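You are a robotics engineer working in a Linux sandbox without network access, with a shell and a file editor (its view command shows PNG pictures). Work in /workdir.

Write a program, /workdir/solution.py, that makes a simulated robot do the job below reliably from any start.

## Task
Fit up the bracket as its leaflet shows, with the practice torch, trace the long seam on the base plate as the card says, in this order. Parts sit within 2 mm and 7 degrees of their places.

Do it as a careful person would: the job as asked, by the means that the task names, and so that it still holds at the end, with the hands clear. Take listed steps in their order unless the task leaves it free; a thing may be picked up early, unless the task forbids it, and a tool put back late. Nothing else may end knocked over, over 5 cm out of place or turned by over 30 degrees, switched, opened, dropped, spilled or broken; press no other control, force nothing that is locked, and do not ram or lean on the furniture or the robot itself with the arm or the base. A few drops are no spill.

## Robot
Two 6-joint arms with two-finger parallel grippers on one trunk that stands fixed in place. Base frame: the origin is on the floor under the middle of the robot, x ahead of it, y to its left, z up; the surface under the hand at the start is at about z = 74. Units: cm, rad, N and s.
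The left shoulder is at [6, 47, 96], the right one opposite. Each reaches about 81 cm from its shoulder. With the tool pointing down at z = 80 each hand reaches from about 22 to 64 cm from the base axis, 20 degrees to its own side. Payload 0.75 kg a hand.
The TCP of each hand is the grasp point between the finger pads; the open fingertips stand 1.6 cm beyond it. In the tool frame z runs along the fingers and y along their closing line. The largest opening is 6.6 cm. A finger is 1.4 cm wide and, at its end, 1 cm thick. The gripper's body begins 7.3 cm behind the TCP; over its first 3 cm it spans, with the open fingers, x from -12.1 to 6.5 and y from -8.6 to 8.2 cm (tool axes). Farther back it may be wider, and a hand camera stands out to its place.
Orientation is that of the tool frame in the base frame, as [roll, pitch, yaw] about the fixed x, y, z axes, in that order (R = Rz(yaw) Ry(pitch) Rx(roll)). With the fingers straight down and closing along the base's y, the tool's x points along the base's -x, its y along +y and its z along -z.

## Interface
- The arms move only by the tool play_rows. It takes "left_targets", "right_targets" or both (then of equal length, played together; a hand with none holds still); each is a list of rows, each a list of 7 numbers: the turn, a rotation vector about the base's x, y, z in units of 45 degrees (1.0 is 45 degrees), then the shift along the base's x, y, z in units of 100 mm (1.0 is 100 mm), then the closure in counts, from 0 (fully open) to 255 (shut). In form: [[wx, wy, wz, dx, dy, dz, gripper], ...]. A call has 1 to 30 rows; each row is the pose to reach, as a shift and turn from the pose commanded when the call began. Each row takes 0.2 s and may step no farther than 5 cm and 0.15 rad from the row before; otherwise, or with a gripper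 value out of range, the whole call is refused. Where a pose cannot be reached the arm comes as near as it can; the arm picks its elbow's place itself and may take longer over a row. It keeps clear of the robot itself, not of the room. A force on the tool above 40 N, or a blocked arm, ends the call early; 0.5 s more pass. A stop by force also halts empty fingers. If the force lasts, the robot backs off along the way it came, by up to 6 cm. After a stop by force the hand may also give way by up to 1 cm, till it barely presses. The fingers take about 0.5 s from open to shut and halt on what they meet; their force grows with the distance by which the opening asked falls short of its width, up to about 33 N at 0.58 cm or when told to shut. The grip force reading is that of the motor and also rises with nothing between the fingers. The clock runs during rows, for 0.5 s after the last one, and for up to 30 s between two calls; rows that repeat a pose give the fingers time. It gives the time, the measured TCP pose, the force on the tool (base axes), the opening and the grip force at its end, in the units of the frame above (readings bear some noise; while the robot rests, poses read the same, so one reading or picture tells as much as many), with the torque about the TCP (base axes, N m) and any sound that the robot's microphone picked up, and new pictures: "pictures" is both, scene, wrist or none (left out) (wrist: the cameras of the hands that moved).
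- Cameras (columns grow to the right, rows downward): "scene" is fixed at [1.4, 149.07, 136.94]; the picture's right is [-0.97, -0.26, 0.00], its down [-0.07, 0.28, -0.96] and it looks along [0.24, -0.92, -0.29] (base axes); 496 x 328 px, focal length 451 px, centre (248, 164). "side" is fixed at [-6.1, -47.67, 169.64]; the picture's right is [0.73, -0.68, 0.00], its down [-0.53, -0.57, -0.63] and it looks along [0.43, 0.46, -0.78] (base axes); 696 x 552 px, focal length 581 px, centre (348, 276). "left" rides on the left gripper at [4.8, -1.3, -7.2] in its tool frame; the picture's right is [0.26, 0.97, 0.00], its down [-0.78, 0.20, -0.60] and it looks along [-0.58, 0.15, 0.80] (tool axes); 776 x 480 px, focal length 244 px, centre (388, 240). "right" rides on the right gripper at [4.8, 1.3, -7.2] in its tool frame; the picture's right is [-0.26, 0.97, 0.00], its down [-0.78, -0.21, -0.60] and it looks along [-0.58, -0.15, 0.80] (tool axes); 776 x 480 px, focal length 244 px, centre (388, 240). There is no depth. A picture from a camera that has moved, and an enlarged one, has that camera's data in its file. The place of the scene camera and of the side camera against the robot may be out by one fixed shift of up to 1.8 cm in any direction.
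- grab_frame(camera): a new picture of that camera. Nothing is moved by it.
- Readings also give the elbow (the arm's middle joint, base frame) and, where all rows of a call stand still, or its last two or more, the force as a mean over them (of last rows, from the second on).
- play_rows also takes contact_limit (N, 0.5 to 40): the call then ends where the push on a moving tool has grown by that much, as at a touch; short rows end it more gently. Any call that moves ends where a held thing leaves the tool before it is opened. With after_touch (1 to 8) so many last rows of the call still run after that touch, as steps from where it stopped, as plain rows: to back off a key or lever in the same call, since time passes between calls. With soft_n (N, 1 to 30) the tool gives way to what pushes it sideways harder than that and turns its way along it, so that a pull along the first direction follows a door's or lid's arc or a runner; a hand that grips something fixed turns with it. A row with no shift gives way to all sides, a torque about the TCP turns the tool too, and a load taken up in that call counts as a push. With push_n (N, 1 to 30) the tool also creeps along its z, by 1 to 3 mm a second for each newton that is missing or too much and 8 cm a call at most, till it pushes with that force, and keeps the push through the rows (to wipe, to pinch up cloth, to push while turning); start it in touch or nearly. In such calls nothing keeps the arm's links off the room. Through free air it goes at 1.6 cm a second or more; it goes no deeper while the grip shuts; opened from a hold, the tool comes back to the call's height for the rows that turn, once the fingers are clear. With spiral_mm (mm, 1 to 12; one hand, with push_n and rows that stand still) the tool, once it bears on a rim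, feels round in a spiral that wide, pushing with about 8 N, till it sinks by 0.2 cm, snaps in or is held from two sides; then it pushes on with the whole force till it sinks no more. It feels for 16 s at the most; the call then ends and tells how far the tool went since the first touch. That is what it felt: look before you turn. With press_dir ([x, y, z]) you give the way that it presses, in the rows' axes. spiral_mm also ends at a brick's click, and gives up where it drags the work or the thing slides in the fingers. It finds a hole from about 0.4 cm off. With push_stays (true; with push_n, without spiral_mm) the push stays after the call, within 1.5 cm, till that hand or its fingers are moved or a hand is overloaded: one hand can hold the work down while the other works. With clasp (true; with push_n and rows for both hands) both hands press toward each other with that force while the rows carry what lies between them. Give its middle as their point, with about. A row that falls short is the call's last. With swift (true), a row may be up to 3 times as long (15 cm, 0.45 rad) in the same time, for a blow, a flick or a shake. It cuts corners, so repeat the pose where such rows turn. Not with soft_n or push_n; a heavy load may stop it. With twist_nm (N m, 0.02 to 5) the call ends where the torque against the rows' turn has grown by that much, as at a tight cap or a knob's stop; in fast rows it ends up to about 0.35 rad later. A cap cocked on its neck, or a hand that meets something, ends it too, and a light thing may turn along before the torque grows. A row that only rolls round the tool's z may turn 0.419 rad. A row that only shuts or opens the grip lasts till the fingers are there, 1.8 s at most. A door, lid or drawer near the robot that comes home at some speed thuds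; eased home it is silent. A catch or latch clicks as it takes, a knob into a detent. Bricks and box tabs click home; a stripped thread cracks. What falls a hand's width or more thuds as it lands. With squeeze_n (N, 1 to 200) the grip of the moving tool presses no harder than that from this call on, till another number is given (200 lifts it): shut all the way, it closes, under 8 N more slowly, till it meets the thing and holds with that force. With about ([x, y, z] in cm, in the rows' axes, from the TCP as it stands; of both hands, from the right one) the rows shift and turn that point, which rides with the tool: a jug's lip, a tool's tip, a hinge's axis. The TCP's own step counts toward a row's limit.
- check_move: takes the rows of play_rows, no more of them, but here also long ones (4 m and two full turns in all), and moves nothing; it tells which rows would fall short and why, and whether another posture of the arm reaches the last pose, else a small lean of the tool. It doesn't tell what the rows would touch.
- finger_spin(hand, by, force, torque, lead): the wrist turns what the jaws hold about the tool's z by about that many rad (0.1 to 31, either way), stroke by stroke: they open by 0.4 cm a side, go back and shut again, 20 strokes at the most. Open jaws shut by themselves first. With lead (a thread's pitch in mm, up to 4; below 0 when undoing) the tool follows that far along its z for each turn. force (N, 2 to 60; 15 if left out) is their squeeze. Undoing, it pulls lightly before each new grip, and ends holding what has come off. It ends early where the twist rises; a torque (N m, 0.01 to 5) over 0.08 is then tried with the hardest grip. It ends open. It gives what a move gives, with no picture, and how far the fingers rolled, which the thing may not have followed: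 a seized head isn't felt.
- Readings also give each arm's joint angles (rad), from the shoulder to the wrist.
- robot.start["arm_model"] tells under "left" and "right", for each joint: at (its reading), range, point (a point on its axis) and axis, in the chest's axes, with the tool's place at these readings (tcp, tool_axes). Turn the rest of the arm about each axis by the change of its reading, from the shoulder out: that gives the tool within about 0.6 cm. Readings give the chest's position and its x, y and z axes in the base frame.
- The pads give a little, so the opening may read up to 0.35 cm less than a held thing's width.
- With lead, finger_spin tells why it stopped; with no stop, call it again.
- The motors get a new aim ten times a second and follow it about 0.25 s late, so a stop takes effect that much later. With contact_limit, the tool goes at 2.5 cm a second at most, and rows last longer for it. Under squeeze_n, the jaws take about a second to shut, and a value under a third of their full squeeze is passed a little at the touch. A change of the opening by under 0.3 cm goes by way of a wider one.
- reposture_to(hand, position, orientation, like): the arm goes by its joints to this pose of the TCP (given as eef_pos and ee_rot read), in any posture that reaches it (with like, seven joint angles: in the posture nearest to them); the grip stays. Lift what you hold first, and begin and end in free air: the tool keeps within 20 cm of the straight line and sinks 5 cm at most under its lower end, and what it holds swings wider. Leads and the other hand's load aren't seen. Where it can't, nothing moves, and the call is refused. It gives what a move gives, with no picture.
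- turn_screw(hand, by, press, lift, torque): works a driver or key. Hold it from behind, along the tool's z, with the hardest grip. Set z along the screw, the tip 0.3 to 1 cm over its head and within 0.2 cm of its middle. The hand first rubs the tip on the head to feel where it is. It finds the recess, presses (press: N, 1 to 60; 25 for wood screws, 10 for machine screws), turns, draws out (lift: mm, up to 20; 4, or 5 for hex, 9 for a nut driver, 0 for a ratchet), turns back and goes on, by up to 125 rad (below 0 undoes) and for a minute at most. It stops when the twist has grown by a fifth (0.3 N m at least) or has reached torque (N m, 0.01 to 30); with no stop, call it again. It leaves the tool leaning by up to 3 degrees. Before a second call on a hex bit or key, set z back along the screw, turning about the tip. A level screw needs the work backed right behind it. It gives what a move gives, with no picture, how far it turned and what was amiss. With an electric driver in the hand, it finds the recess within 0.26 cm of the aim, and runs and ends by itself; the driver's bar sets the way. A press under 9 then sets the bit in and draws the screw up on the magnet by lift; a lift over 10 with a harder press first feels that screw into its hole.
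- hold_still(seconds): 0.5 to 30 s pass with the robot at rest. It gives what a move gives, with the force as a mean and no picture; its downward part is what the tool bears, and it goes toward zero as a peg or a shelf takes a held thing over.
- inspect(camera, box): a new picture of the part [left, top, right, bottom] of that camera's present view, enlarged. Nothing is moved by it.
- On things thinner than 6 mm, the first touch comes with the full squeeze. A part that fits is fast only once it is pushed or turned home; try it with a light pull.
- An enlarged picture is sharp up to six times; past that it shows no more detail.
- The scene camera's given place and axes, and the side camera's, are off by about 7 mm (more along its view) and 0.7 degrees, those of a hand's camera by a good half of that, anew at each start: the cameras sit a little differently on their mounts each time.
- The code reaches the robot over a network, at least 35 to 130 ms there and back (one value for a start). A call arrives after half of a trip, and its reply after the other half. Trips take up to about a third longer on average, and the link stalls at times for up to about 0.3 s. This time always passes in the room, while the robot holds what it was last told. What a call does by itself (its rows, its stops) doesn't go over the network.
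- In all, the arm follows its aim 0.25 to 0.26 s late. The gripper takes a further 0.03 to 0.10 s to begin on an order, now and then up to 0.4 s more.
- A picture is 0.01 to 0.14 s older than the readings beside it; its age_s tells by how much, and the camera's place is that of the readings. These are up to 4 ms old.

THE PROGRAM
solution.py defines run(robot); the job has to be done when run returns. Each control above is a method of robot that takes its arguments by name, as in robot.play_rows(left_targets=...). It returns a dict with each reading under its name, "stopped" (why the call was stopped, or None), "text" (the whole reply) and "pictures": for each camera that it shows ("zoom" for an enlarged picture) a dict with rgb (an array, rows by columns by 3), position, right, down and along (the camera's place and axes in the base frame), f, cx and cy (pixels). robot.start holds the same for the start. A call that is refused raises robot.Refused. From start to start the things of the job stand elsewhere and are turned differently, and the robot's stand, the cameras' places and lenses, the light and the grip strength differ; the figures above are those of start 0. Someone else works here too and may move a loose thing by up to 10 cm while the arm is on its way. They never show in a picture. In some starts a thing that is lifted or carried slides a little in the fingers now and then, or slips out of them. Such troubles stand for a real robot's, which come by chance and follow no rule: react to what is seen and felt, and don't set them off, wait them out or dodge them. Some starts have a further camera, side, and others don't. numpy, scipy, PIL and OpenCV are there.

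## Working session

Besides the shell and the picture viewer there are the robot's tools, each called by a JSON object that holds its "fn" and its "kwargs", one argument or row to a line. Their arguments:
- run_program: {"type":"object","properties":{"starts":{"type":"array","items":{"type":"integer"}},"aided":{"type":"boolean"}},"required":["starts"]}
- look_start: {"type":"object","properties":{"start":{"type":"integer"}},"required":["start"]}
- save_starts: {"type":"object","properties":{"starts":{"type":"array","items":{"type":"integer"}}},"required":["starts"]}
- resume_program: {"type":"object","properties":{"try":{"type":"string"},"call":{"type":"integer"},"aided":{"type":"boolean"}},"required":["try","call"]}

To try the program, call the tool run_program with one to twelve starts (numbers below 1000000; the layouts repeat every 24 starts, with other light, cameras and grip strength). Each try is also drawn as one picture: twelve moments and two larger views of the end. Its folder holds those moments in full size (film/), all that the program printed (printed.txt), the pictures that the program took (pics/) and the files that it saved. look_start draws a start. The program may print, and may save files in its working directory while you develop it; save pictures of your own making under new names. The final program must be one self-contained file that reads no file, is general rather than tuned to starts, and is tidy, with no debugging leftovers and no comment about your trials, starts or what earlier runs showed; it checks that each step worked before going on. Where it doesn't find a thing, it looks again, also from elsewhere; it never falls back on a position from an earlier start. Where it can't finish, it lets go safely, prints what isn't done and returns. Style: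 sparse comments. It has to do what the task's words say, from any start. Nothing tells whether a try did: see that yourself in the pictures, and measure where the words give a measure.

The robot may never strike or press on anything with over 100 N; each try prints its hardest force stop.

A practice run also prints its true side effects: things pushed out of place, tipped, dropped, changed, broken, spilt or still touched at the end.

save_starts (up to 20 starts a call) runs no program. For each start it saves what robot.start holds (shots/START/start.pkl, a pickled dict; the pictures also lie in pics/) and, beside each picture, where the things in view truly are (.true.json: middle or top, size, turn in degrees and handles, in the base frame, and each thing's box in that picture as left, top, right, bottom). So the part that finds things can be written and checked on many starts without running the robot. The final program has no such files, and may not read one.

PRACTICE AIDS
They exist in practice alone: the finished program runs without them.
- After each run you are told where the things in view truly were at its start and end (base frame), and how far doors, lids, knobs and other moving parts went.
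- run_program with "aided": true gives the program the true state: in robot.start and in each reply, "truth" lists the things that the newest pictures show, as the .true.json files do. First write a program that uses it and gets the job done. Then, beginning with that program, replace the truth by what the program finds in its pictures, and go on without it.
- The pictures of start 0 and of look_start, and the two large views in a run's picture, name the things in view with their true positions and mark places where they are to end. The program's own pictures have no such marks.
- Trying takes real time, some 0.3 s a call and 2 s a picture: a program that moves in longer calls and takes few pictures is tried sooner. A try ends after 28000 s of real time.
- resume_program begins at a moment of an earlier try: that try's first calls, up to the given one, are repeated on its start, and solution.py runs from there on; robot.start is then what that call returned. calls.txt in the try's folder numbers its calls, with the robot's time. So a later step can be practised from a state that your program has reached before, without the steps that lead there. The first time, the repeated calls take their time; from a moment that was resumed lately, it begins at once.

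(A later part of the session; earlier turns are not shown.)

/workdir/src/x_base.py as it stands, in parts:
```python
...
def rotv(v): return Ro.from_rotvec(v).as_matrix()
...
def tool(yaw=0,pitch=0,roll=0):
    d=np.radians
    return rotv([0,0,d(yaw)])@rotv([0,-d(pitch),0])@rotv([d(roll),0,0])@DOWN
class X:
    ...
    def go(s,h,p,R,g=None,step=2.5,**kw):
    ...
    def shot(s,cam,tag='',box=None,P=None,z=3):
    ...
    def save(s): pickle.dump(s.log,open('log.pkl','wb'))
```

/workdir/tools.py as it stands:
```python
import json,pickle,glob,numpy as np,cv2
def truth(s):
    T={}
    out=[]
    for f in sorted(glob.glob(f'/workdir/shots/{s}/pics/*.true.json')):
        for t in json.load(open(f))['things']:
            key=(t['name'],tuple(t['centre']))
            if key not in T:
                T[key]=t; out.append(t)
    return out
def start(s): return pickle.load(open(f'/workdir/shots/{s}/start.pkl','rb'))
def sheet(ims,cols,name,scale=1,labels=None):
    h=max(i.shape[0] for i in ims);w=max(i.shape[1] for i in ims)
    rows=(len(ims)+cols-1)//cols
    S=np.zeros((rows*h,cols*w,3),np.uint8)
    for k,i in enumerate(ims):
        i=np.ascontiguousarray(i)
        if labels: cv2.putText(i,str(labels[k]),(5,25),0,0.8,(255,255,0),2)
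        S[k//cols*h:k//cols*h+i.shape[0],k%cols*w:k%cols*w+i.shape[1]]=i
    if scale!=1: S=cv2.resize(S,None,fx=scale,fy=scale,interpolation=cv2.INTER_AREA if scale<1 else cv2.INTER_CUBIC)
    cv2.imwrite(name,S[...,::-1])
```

{"fn": "run_program", "kwargs": {
  "starts": [22]
}}

```text
start 22: the program ran to its end; ended at 54 s after 71 calls; force stops 0; side effects: none; picture: runs/006_start22/film.png
truly, at the start (base frame, cm): base plate middle [32.3, 12.1, 76.7], turned -96.0 degrees; web plate middle [53.6, 9.8, 77.9], turned -96.0 degrees; small gusset middle [43.6, 14.1, 77.5], turned -6.0 degrees; end plate middle [43.3, 7.7, 78.2], turned -6.0 degrees; red lock pin middle [47.9, 3.8, 77.4], turned 18.0 degrees; red lock pin middle [62.3, 17.7, 76.2], turned -176.0 degrees; practice torch middle [36.4, -21.9, 75.5], turned 152.0 degrees; cream parts board middle [41.7, 11.0, 75.7], turned -96.0 degrees; torch run card middle [70.7, -40.8, 87.3], turned -90.0 degrees
truly, at the end (base frame, cm): base plate middle [32.3, 12.1, 76.7], turned -96.0 degrees; web plate middle [53.6, 9.8, 77.9], turned -96.0 degrees; small gusset middle [43.6, 14.1, 77.5], turned -6.0 degrees; end plate middle [43.3, 7.7, 78.2], turned -6.0 degrees; red lock pin middle [47.9, 3.8, 77.4], turned 18.0 degrees; red lock pin middle [62.3, 17.7, 76.2], turned -176.0 degrees; practice torch middle [36.4, -21.9, 75.5], turned 152.0 degrees; cream parts board middle [41.7, 11.0, 75.7], turned -96.0 degrees; torch run card middle [70.7, -40.8, 87.3], turned -90.0 degrees; leaflet middle [77.8, 1.7, 87.3], turned -93.0 degrees
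truly, parts that move: teal mailer left inner wall turns from 90 (shut) to 0 (open) degrees: -0 at the start, -0 to -0 on the way, -0 at the end
```

```bash
cd /workdir; python3 -c "
from tools import *
L=pickle.load(open('runs/006_start22/log.pkl','rb'))
print([(i,l['tag']) for i,l in enumerate(L) if not l['tag'].endswith('z')])
idx=[0,3,9,15,18,26,28,40,44]
sheet([L[i]['pic']['rgb'].copy() for i in idx],3,'/tmp/a.png',0.8,idx)
print([L[i]['read']['right_width'] for i in range(18,28,2)])
"
```

```text
[(0, 'jig'), (3, 'jig'), (6, 'jig'), (9, 'jig'), (12, 'jig'), (15, 'jig'), (18, 'fing'), (20, 'fing'), (22, 'fing'), (24, 'fing'), (26, 'fing'), (28, 'board'), (32, 'board'), (36, 'board'), (40, 'board'), (44, 'board'), (48, 'board')]
[6.58, 5.0, 3.5, 1.88, 0.02]
```

View /tmp/a.png

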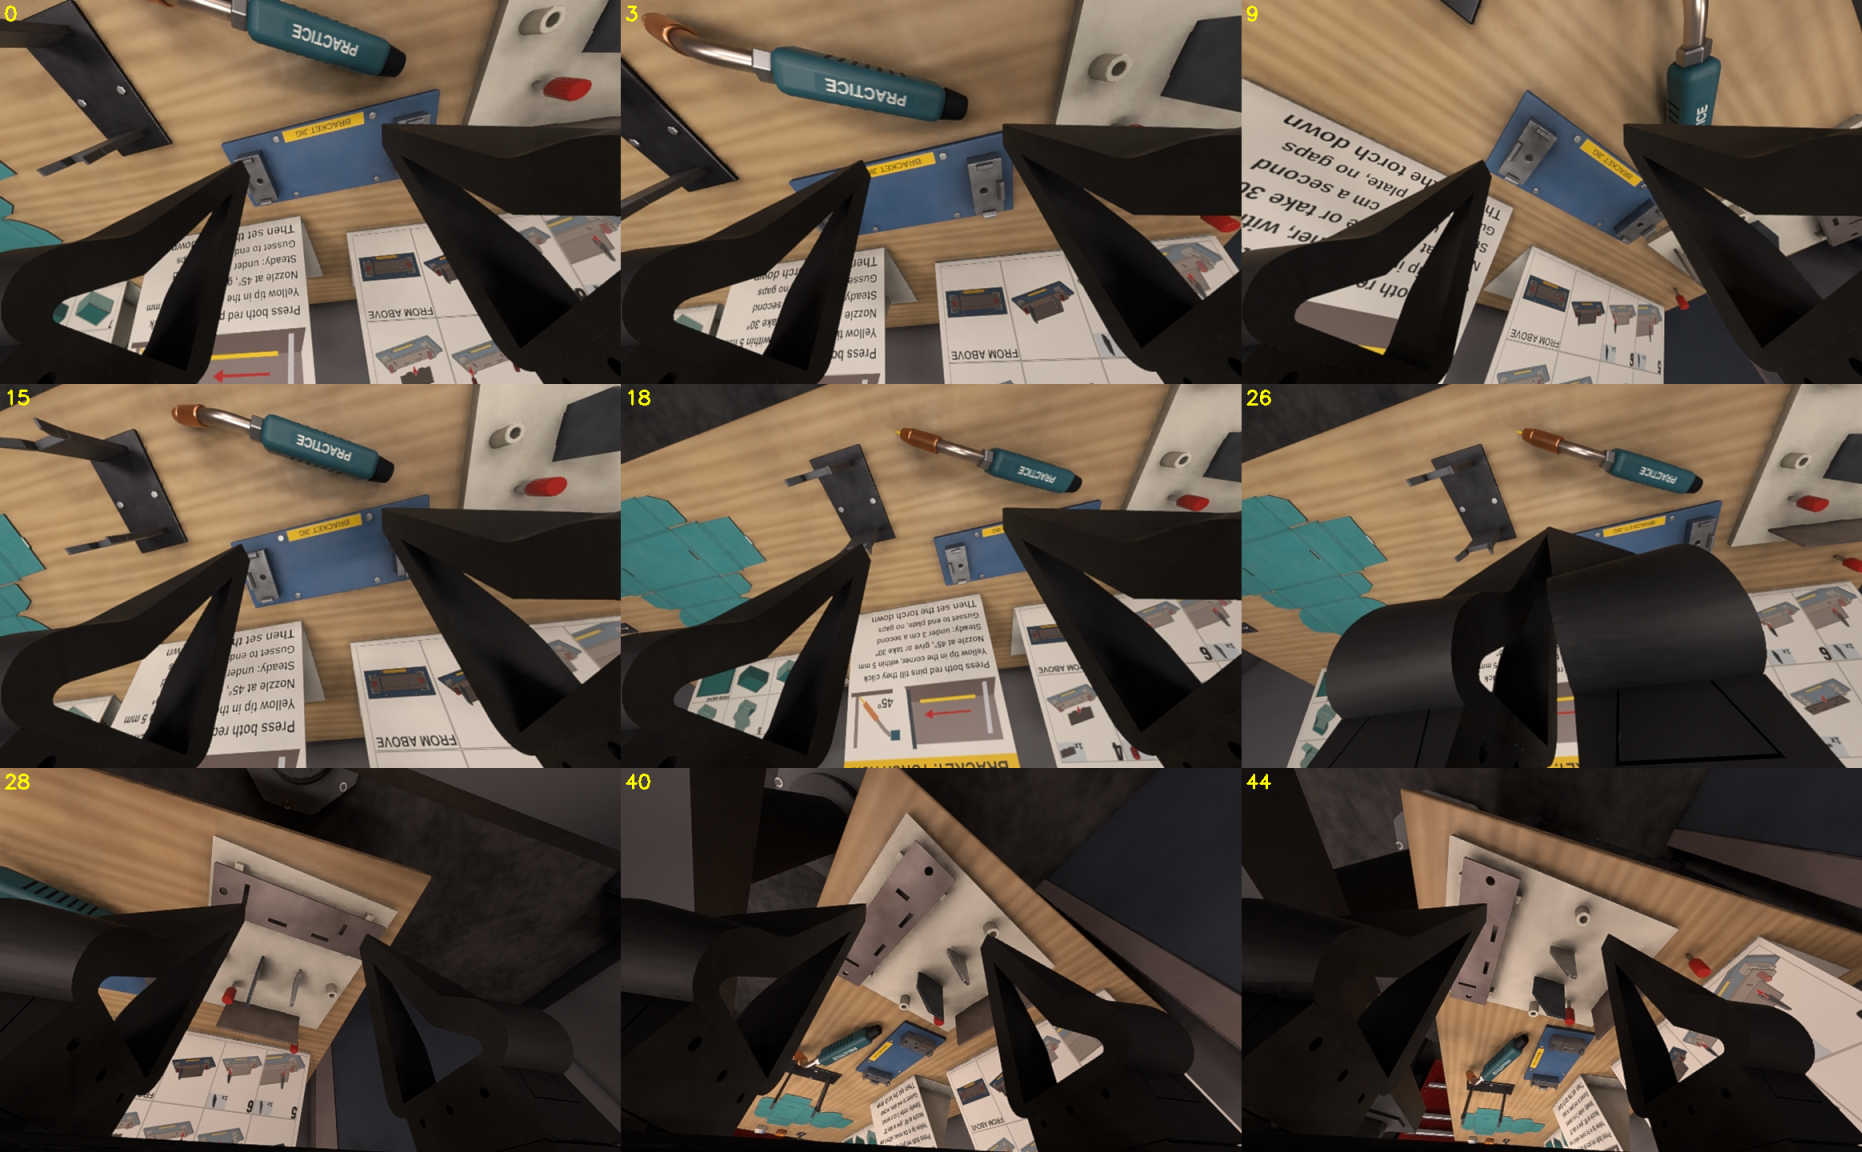

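```bash
cd /workdir; cat > /tmp/m1.py <<'EOF'
import json,numpy as np
from scipy.optimize import least_squares
from scipy.spatial.transform import Rotation as Ro
np.set_printoptions(precision=2,suppress=True,linewidth=160)
names=['leaf','leaf1','leaf2','leaf3','leaf4','card','jig','jigL','jigR','board','base','parts','torch','rest','pin']
C={n:json.load(open(f'runs/003_start6/pics/{i+1:03d}_zoom.json')) for i,n in enumerate(names)}
def Rm(c): return np.array([c['right'],c['down'],c['along']]).T
off={'jig':(1392,552),'jigL':(0,0),'jigR':(696,0),'base':(1392,0),'parts':(0,552),'torch':(696,552),'pin':(1392,552)}
def ray(n,u,v):
    c=C[n];u-=off[n][0];v-=off[n][1]
    return Rm(c)@[(u-c['cx'])/c['f'],(v-c['cy'])/c['f'],1]
o=np.array(C['jig']['position'])
def Rz(a): return Ro.from_euler('z',a,degrees=True).as_matrix()
pts=[('base',1472,89,np.array([37,12.3,77])+Rz(-99)@[-11,-2.9,0]),('base',1677,29,np.array([37,12.3,77])+Rz(-99)@[-11,2.9,0]),
('base',1977,432,np.array([37,12.3,77])+Rz(-99)@[11,2.9,0]),('base',1752,511,np.array([37,12.3,77])+Rz(-99)@[11,-2.9,0]),
('parts',541,855,[51.8,-.1,79.6]),('pin',1718,708,[38.8,-10.8,78.4]),('parts',651,701,np.array([58.3,9,81.2])+Rz(-99)@[7.2,0,0])]
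def res(x):
    R=Ro.from_rotvec(x[:3]).as_matrix();r=[]
    for n,u,v,P in pts:
        d=R@ray(n,u,v);d/=np.linalg.norm(d);r+=list(np.cross(d,P-o-x[3:])/0.05)
    return np.r_[r,x[:3]/0.012,x[3:]/0.7]
x=least_squares(res,np.zeros(6)).x;print(x,res(x)*.05)
R=Ro.from_rotvec(x[:3]).as_matrix();O=o+x[3:]
def hit(n,u,v,P,nn=(0,0,1)):
    d=R@ray(n,u,v);nn=np.array(nn,float)
    if np.isscalar(P):P=[0,0,P]
    return O+d*((np.array(P)-O)@nn)/(d@nn)
B=np.array([37,12.3,77])
print('base')
for u,v in [(1472,89),(1677,29),(1977,432),(1752,511),(1588,79),(1570,81),(1606,77),(1845,445),(1826,449),(1865,441),(1579,157),(1640,139),(1648,149),(1587,168),(1697,152),(1719,145),(1750,189),(1728,196),(1776,262),(1799,254),(1832,301),(1809,309),(1731,409),(1837,375),(1845,387),(1739,422)]:
    print((Rz(99)@(hit('base',u,v,77)-B))[:2],end=' ')
print()
def height(n,lo,hi,z):
    a=hit(n,*lo,z);nn=a-O;nn[2]=0;return hit(n,*hi,a,nn)[2]
print('block',height('jigL',(229,476),(223,383),75),height('jigR',(937,516),(939,422),75),height('jigR',(1308,277),(1313,183),75))
zt=77
h1=hit('jigL',365,242,zt);h2=hit('jigR',1027,224,zt);J=(h1+h2)/2;a=np.degrees(np.arctan2(*(h2-h1)[[1,0]]));print(J,a,np.linalg.norm(h1-h2))
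L=lambda P:Rz(-a)@(P-J*[1,1,0])
for n,u,v in [('jigL',333,246),('jigL',397,238),('jigL',86,281),('jigL',223,383),('jigL',608,183),('jigL',470,87),('jigR',773,299),('jigR',939,422),('jigR',1313,183),('jigR',1147,67),
  ('jigL',193,352),('jigL',226,335),('jigL',126,303),('jigL',246,228),('jigL',220,210),('jigL',369,165),('jigL',475,125),('jigL',541,173),('jigL',571,158),('jigR',894,380),('jigR',926,363),('jigR',816,320),('jigR',1069,335),('jigR',1036,311),('jigR',1192,258),('jigR',1154,112),('jigR',1231,166),('jigR',1263,148)]:
    print(L(hit(n,u,v,zt))[:2],end=' ')
print('\nstop',height('jigR',(1069,335),(1069,294),zt),height('jigL',(193,352),(190,314),zt),height('jigL',(246,228),(244,205),zt),height('jigR',(926,363),(926,345),zt))
for u,v in [(1411,707),(1858,1058),(2066,918),(1540,800),(1570,784),(1732,911),(1701,928),(1537,775),(1708,683),(1910,825),(1737,931)]:
    print(L(hit('jig',u,v,75))[:2],end=' ')
for nm,c,pp,sg in [('end',[47.9,7.4,74.6],[(197,954),(182,851),(251,727),(343,699),(367,897),(220,949),(315,918)],1),('gus',[48.4,13.8,74.6],[(116,842),(110,800),(181,660),(213,652),(146,836)],1)]:
    print('\n',nm,end='')
    nn=Rz(-9)@[0,1,0]
    for u,v in pp: print((Rz(9)@(hit('parts',u,v,c-nn*.25,nn)-c))[[0,2]],end=' ')
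print('\nweb',end='');c=np.array([58.3,9,74.6]);nn=Rz(-99)@[0,1,0]
for u,v in [(433,659),(473,703),(514,742),(566,795),(608,837),(657,882),(645,704)]: print((Rz(99)@(hit('parts',u,v,c-nn*.25,nn)-c))[[0,2]],end=' ')
print('\nholders',[ (Rz(99)@(hit('parts',u,v,77.4)-[46.4,10.8,0]))[:2] for u,v in [(78,661),(49,665),(352,977),(335,980)]])
print('rails',[ (Rz(99)@(hit('base',u,v,76.4)-[46.4,10.8,0]))[:2] for u,v in [(1477,150),(1485,163),(1690,481),(1702,499),(1727,75),(1735,88),(1962,388),(1972,403)]])
print('pin',[hit('pin',u,v,[38.8,-10.8,0],(O-[38.8,-10.8,0])*[1,1,0]) for u,v in [(1718,708),(1645,718),(1792,700),(1638,735),(1802,715),(1712,922),(1780,912),(1737,872),(1752,1003)]])
EOF
python3 /tmp/m1.py
```

```text
[ 0.    0.    0.   -0.13  0.37  0.16] [-0.    0.    0.    0.02 -0.01 -0.01 -0.03 -0.   -0.02 -0.01  0.02  0.02  0.05 -0.01  0.02  0.03 -0.02  0.   -0.04  0.02 -0.01  0.01  0.01  0.01 -0.01  0.03
  0.01]
base
[-11.01  -2.89] [-10.96   2.88] [10.95  2.89] [10.97 -2.86] [-9.79 -0.05] [-9.96 -0.5 ] [-9.62  0.4 ] [ 9.7  -0.04] [ 9.6  -0.49] [9.81 0.43] [-6.16 -1.49] [-6.13  0.18] [-5.54  0.2 ] [-5.53 -1.48] [-4.69  1.26] [-4.7   1.88] [-2.23  1.85] [-2.23  1.25] [1.35 1.26] [1.33 1.89] [3.78 1.86] [3.8  1.24] [ 6.8 -1.9] [6.87 0.83] [7.45 0.81] [ 7.41 -1.91] 
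block 76.76204251727951 76.79722091787994 76.81627627718652
[ 51.49 -19.25  77.  ] -89.9700981126007 19.424225052322676
[-9.95 -0.42] [-9.47  0.42] [-11.72  -3.72] [-8.41 -3.68] [-8.43  3.69] [-11.75   3.68] [ 8.47 -3.73] [11.78 -3.68] [11.79  3.65] [8.45 3.65] [-9.29 -3.57] [-9.29 -2.95] [-10.89  -3.6 ] [-11.18  -1.13] [-11.8   -1.15] [-11.2    1.25] [-10.93   3.12] [-9.3   3.09] [-9.29  3.68] [10.78 -3.58] [10.82 -3.02] [ 9.18 -3.57] [11.73 -1.15] [11.08 -1.15] [11.76  1.25] [9.21 3.03] [10.76  3.04] [10.8   3.65] 
stop 77.77064940889605 77.70993271252097 77.43500855944693 77.3393182173795
[-13.35  -5.45] [13.4  -5.32] [13.33  5.48] [-5.12 -5.1 ] [-5.1 -3.6] [ 4.75 -3.64] [ 4.69 -5.12] [-6.42 -4.24] [-6.42  4.82] [5.66 4.82] [ 5.7  -4.22] 
 end[-2.6   0.68] [-2.6   4.12] [-0.19  7.28] [2.53 7.26] [2.56 0.69] [-1.92  0.59] [0.95 0.57] 
 gus[-1.84  0.71] [-1.82  2.14] [0.85 5.94] [1.81 5.88] [-0.93  0.59] 
web[-7.17  0.71] [-4.44  0.55] [-1.68  0.64] [1.68 0.61] [4.31 0.62] [7.31 0.77] [7.28 6.68] 
holders [array([-9.62,  1.48]), array([-9.87,  0.66]), array([9.49, 1.49]), array([9.37, 1.05])]
rails [array([ -8.93, -13.04]), array([ -8.19, -13.05]), array([  8.24, -13.07]), array([  9.08, -13.07]), array([-8.89, -6.04]), array([-8.13, -6.08]), array([ 8.25, -6.03]), array([ 8.97, -6.05])]
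pin [array([ 38.8 , -10.8 ,  78.35]), array([ 38.11, -10.4 ,  78.35]), array([ 39.51, -11.2 ,  78.33]), array([ 38.02, -10.35,  78.12]), array([ 39.59, -11.25,  78.1 ]), array([ 38.49, -10.63,  75.29]), array([ 39.16, -11.  ,  75.3 ]), array([ 38.79, -10.8 ,  75.97]), array([ 38.78, -10.79,  74.01])]
```

```bash
cd /workdir
python3 -c "
from tools import *
L=pickle.load(open('runs/006_start22/log.pkl','rb'))
def g(i): return (255*np.clip(L[i]['pic']['rgb']/110.,0,1)**0.8).astype('u1')
sheet([g(i) for i in (18,24,19,25)],2,'/tmp/a.png',1.2)
print(L[19]['pic']['rgb'].shape,L[19]['pic']['f'],L[19]['pic']['cx'],L[19]['pic']['cy'])
"
```

```text
(480, 776, 3) 728.4 382.0 299.7
```

View /tmp/a.png

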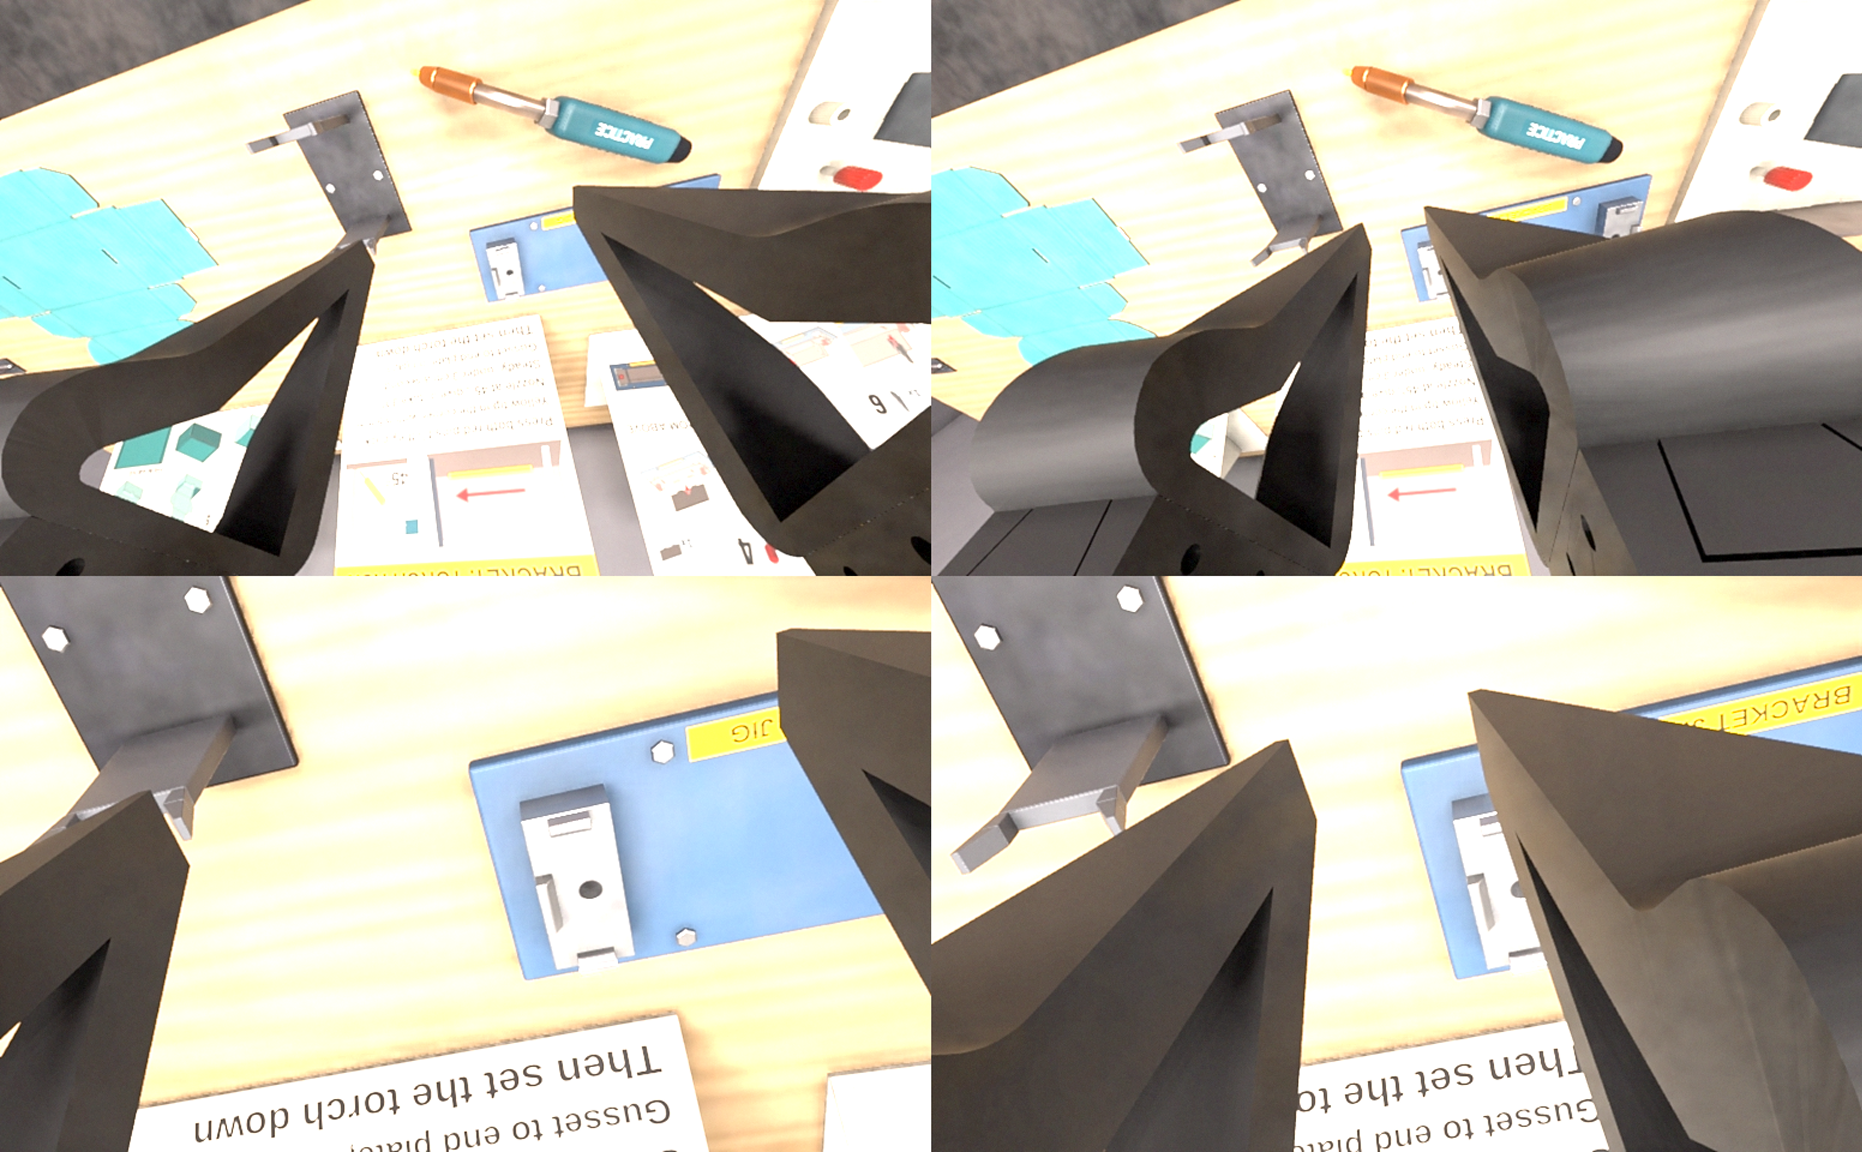

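```bash
cd /workdir; cat src/x_base.py - > solution.py <<'EOF'
def run(robot):
    x=X(robot)
    x.go('left',[30,35,105],tool())
    cam=robot.start['pictures']['side'];x.full=cam
    P=np.array([40,-22,92.])
    def look(z):
        v=P+[0,0,7]-cam['position'];v/=np.linalg.norm(v)
        return v
    v=look(0)
    e1=np.cross([0,0,1],v);e1/=np.linalg.norm(e1);zz=np.cross(e1,v);zz*=-np.sign(zz[2])
    y=e1*np.sign(e1[1])
    for a in (0,90):
        R=np.stack([np.cross(y,zz),y,zz],1)@rotv([0,0,np.radians(a)])
        x.go('right',P,R);x.shot('side','grip',P=P-9*zz,z=2.2);x.shot('side','grip',P=P-3*zz,z=5)
    x.go('right',[36,-35,100],tool())
    for p,R in [([40,-30,92],tool()),([36,-25,92],tool(-45)),([38,-42,92],tool(0)),([44,-42,90],tool(70))]:
        x.go('right',p,R);x.shot('right','torch');x.shot('right','torchz',P=[42.5,-39.1,75.5],z=2)
    x.go('right',[25,-55,105],tool())
    x.full=cam
    for P in ([45.1,-35.0,75.5],[40,-47,75.5]): x.shot('side','torchs',P=P,z=6)
    x.save()
EOF
```

```text
(no output)
```

{"fn": "run_program", "kwargs": {
  "starts": [3]
}}

```text
start 3: the program ran to its end; ended at 29 s after 23 calls; force stops 0; side effects: none; picture: runs/007_start3/film.png
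truly, at the start (base frame, cm): base plate middle [35.7, 23.4, 76.7], turned -81.0 degrees; web plate middle [56.9, 26.7, 77.9], turned -81.0 degrees; small gusset middle [46.1, 28.2, 77.5], turned 9.0 degrees; end plate middle [47.5, 22.0, 78.2], turned 9.0 degrees; red lock pin middle [56.0, 15.4, 77.4], turned -164.0 degrees; red lock pin middle [27.4, -0.6, 76.2], turned -39.0 degrees; practice torch middle [42.5, -39.1, 75.5], turned -165.0 degrees; torch run card middle [69.3, -27.1, 87.3], turned -73.0 degrees; teal mailer left inner wall middle [33.6, -53.4, 74.1], turned to -0.0 degrees (shut 90.0, open 0.0); teal mailer left wall top middle [33.6, -56.5, 74.1], turned to -0.0 degrees (shut 90.0, open 0.0)
truly, at the end (base frame, cm): base plate middle [35.7, 23.4, 76.7], turned -81.0 degrees; web plate middle [56.9, 26.7, 77.9], turned -81.0 degrees; small gusset middle [46.1, 28.2, 77.5], turned 9.0 degrees; end plate middle [47.5, 22.0, 78.2], turned 9.0 degrees; red lock pin middle [56.0, 15.4, 77.4], turned -164.0 degrees; red lock pin middle [27.4, -0.6, 76.2], turned -39.0 degrees; practice torch middle [42.5, -39.1, 75.5], turned -165.0 degrees; teal mailer left front ear middle [25.7, -60.8, 74.1], turned to -0.0 degrees (shut 90.0, open 0.0); teal mailer left inner wall middle [33.6, -53.4, 74.1], turned to -0.0 degrees (shut 90.0, open 0.0); teal mailer left wall top middle [33.6, -56.5, 74.1], turned to -0.0 degrees (shut 90.0, open 0.0); teal mailer left outer wall middle [33.6, -59.7, 74.1], turned to -0.0 degrees (shut 90.0, open 0.0); cream parts board middle [45.1, 24.8, 75.7], turned -81.0 degrees; teal mailer front wall middle [25.6, -72.0, 74.1], turned to 0.0 degrees (shut 90.0, open 0.0); teal mailer left back ear middle [41.5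, -60.8, 74.1], turned to 0.0 degrees (shut 90.0, open 0.0); teal mailer middle [33.6, -72.0, 74.1], turned -90.0 degrees; teal mailer back wall middle [41.7, -72.0, 74.1], turned to -0.0 degrees (shut 90.0, open 0.0)
truly, parts that move: teal mailer left inner wall turns from 90 (shut) to 0 (open) degrees: -0 at the start, -0 to -0 on the way, -0 at the end; teal mailer left wall top turns from 90 (shut) to 0 (open) degrees: -0 at the start, -0 to -0 on the way, -0 at the end; teal mailer left outer wall turns from 90 (shut) to 0 (open) degrees: -0 at the start, -0 to -0 on the way, -0 at the end; teal mailer left back ear turns from 90 (shut) to 0 (open) degrees: 0 at the start, 0 to 0 on the way, 0 at the end; teal mailer left front ear turns from 90 (shut) to 0 (open) degrees: -0 at the start, -0 to -0 on the way, -0 at the end; teal mailer left lid wing turns from 90 (shut) to 0 (open) degrees: 0 at the start, 0 to 0 on the way, 0 at the end; teal mailer back wall turns from 90 (shut) to 0 (open) degrees: -0 at the start, -0 to -0 on the way, -0 at the end; teal mailer front wall turns from 90 (shut) to 0 (open) degrees: 0 at the start, 0 to 0 on the way, 0 at the end
```

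```bash
cd /workdir; python3 -c "
from tools import *
from scipy.spatial.transform import Rotation as Ro
L=pickle.load(open(sorted(glob.glob('runs/*_start3'))[-1]+'/log.pkl','rb'))
def g(i):
    im=(255*np.clip(L[i]['pic']['rgb']/130.,0,1)**0.8).astype('u1');p=L[i]['pic'];r=L[i]['read']
    R=Ro.from_euler('xyz',r['right_ee_rot']).as_matrix()
    def pr(P):
        v=R@P+r['right_eef_pos']-p['position'];return tuple(int(a) for a in np.array([v@p['right'],v@p['down']])/(v@p['along'])*p['f']+[p['cx'],p['cy']])
    e=np.eye(3)[0 if i<2 else 1]
    st=5 if i%2==0 else 2
    for a in range(-30,31,st):
        for z in range(-30,5,st):
            cv2.circle(im,pr(e*a+[0,0,z]),3 if a==0 and z==0 else 1,(255,0,0),-1 if a<=0 else 2)
    return im
sheet([g(i) for i in (0,1,2,3)]+[L[i]['pic']['rgb'] for i in (12,13)],3,'/tmp/a.png',1)
"
```

```text
(no output)
```

View /tmp/a.png

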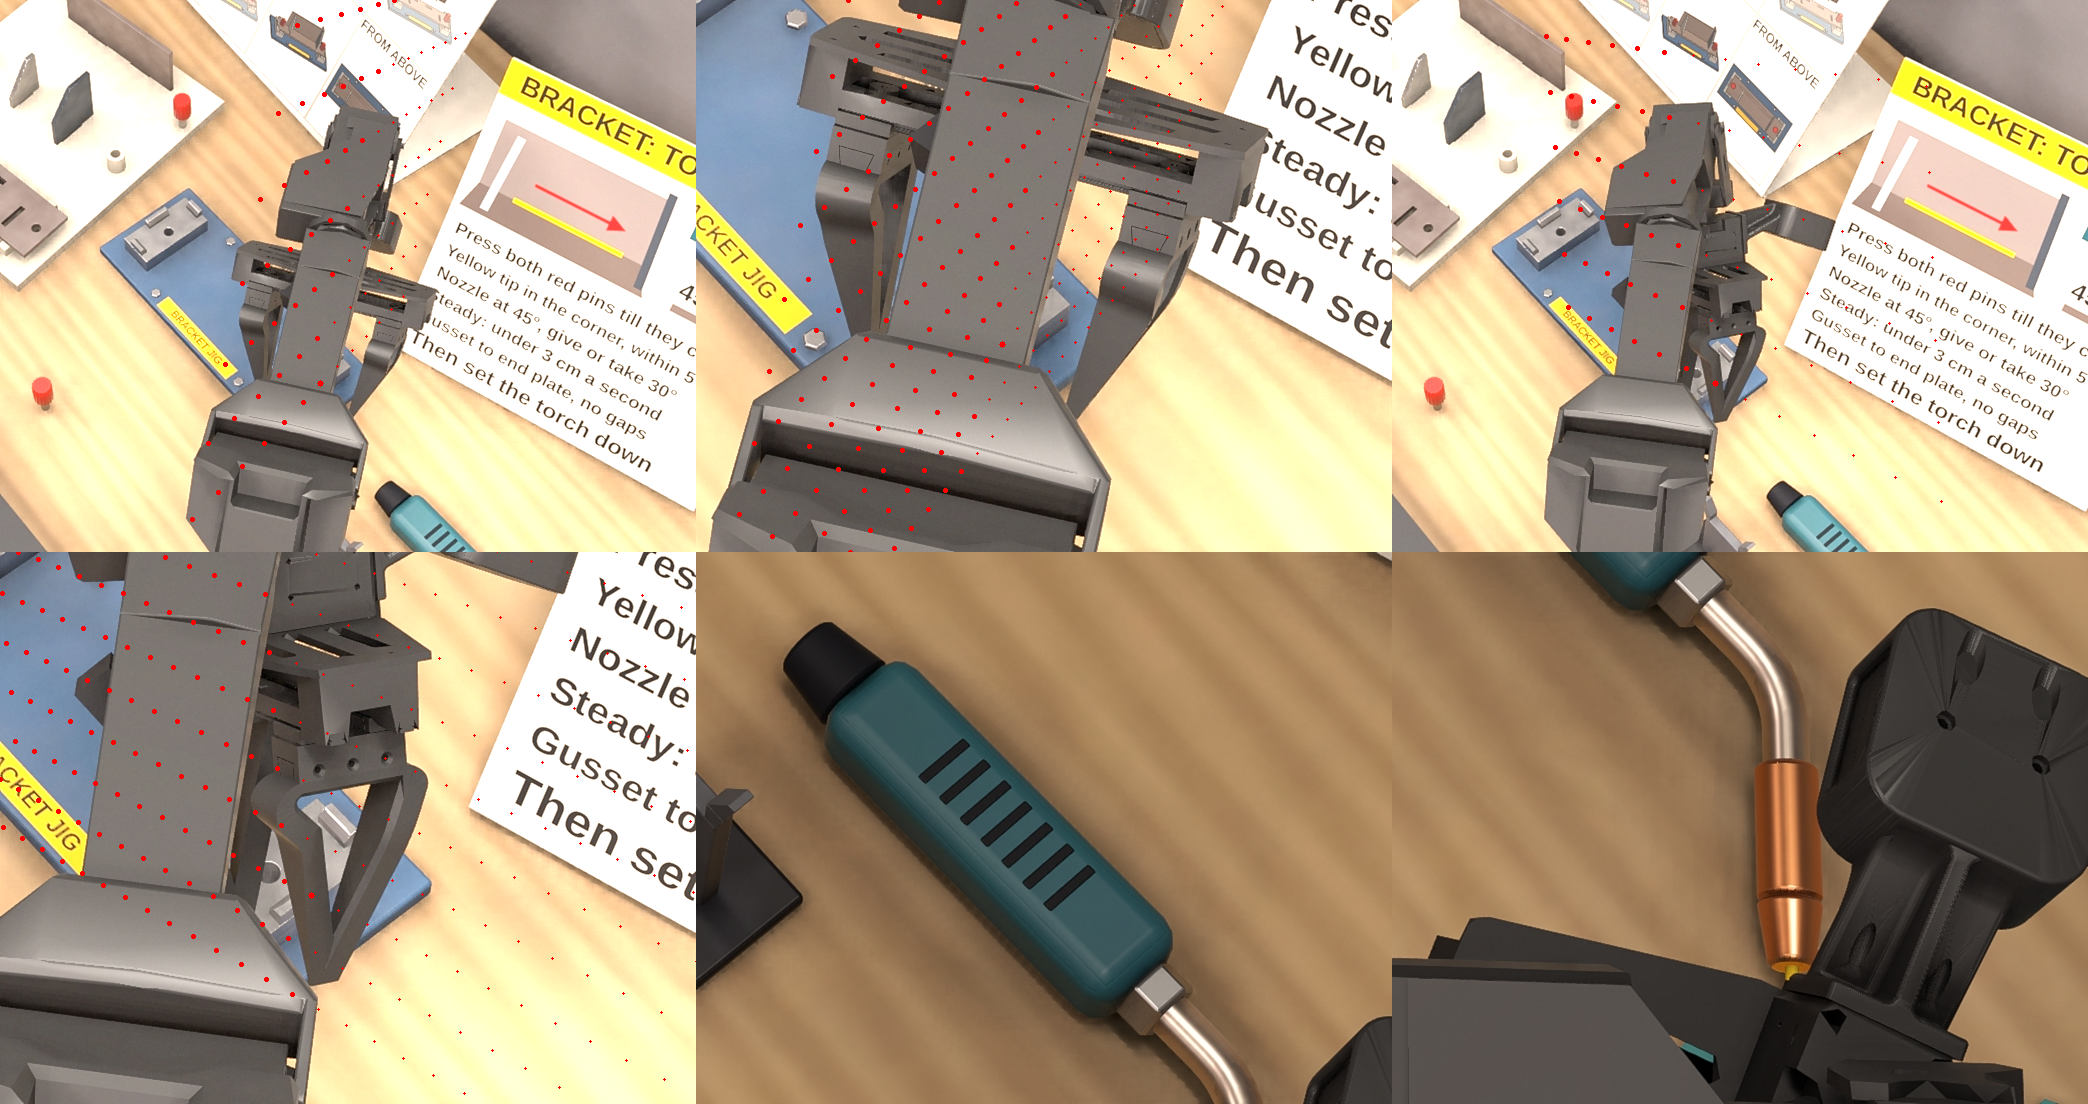

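```bash
cd /workdir; cat > /tmp/m2.py <<'EOF'
from tools import *
from scipy.spatial.transform import Rotation as Ro
np.set_printoptions(precision=2,suppress=True,linewidth=160)
L=pickle.load(open('runs/007_start3/log.pkl','rb'))
def ray(p,u,v): return p['right']*(u-p['cx'])/p['f']+p['down']*(v-p['cy'])/p['f']+p['along']
def hit(p,u,v,z): d=ray(p,u,v);return p['position']+d*(z-p['position'][2])/d[2]
a,b=L[12]['pic'],L[13]['pic']
A=lambda u,v,z=75.5:hit(a,u-696,v-552,z)[:2]
Bq=lambda u,v,z=75.5:hit(b,u-1392,v-552,z)[:2]
c=(A(945,760,77)+A(1070,888,77))/2;e=A(1070,888,77)-A(945,760,77);e/=np.linalg.norm(e);M=np.array([e,[-e[1],e[0]]])
print(c,e)
for nm,P in [('capend',A(808,650)),('capL',A(785,668)),('capR',A(832,623)),('capL2',A(830,722)),('capR2',A(884,664)),('h0',A(866,690,76.6)),('h1',A(1142,965,76.6)),('side',A(1030,775,76.6)),('side2',A(950,885,74.4)),('nut0',A(1150,978,76.3)),('nut1',A(1172,1000,76.3)),('nutR',A(1190,990)),('nutL',A(1148,1033)),
 ('neckR',Bq(1760,625)),('neckL',Bq(1730,648)),('bend',Bq(1778,680)),('nz0L',Bq(1756,775)),('nz0R',Bq(1818,772)),('nz1L',Bq(1758,900)),('nz1R',Bq(1820,897)),('nz2L',Bq(1766,965)),('nz2R',Bq(1812,962))]:
    print(nm,M@(P-c),end='; ')
print()
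L=pickle.load(open('runs/006_start22/log.pkl','rb'))
def tri(obs,sg):
    Am=0;bv=0
    for i,u,v in obs:
        p=L[i]['pic'];r=L[i]['read'];R=Ro.from_euler('xyz',r['right_ee_rot']).as_matrix()
        o=R.T@(p['position']-r['right_eef_pos'])-[0,sg*r['right_width']/2,0];d=R.T@ray(p,u/1.2,v/1.2);d/=np.linalg.norm(d)
        Q=np.eye(3)-np.outer(d,d);Am=Am+Q;bv=bv+Q@o
    return np.linalg.solve(Am,bv)
Z=lambda a,b:[(19,a[0],a[1]-576),(25,b[0]-931,b[1]-576)]
F=lambda a,b:[(18,*a),(24,b[0]-931,b[1])]
for nm,o,sg in [('A',Z((153,791),(1287,740)),-1),('Aout',Z((140,793),(1277,742)),-1),('B',Z((189,866),(1317,822)),-1),('W',Z((110,938),(1273,887)),-1),("A'",Z((778,632),(1468,693)),1),("A'out",Z((791,629),(1480,690)),1),("W'",Z((863,770),(1518,835)),1),
  ('wlow',F((279,554),(1331,548)),-1),('wlow2',F((215,537),(1256,512)),-1),("wlow'",F((780,520),(1539,532)),1),("wlow2'",F((872,450),(1550,410)),1),('kneeout',F((2,470),(1134,432)),-1),('farbase',F((310,556),(1349,556)),-1)]:
    print(nm,tri(o,sg))
EOF
PYTHONPATH=. python3 /tmp/m2.py
```

```text
Traceback (most recent call last):
  File "/tmp/m2.py", line 1, in <module>
    from tools import *
  File "/workdir/tools.py", line 1, in <module>
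    import json,pickle,glob,numpy as np,cv2
ModuleNotFoundError: No module named 'cv2'
```

```bash
cd /workdir; echo $PYTHONPATH; cp /tmp/m2.py m2.py; python3 m2.py; rm m2.py
```

```text
[ 43.82 -34.37] [ 0.02 -1.  ]
capend [-8.47 -0.14]; capL [-8.49 -1.11]; capR [-8.66  1.07]; capL2 [-6.26 -1.28]; capR2 [-6.59  1.35]; h0 [-6.04 -0.1 ]; h1 [5.73 0.08]; side [-0.76  1.8 ]; side2 [-0.24 -1.77]; nut0 [6.12 0.08]; nut1 [7.03 0.1 ]; nutR [7.03 1.04]; nutL [ 7.16 -0.89]; neckR [8.55 0.76]; neckL [ 8.47 -0.44]; bend [10.07 -0.05]; nz0L [11.66 -2.62]; nz0R [12.77 -1.17]; nz1L [14.27 -5.24]; nz1R [15.36 -3.8 ]; nz2L [15.72 -6.41]; nz2R [16.51 -5.34]; 
A [1.42 0.23 1.37]
Aout [1.49 0.16 1.23]
B [0.51 0.28 1.19]
W [ 0.86  0.09 -0.55]
A' [1.46 0.3  1.28]
A'out [1.46 0.42 1.29]
W' [ 0.77  0.47 -0.45]
wlow [-1.08 -0.47 -5.87]
wlow2 [-0.85 -1.93 -5.46]
wlow' [-1.29  1.03 -5.85]
wlow2' [ 1.1   1.19 -5.6 ]
kneeout [ 2.98 -0.6  -5.97]
farbase [-2.03 -0.51 -5.75]
```

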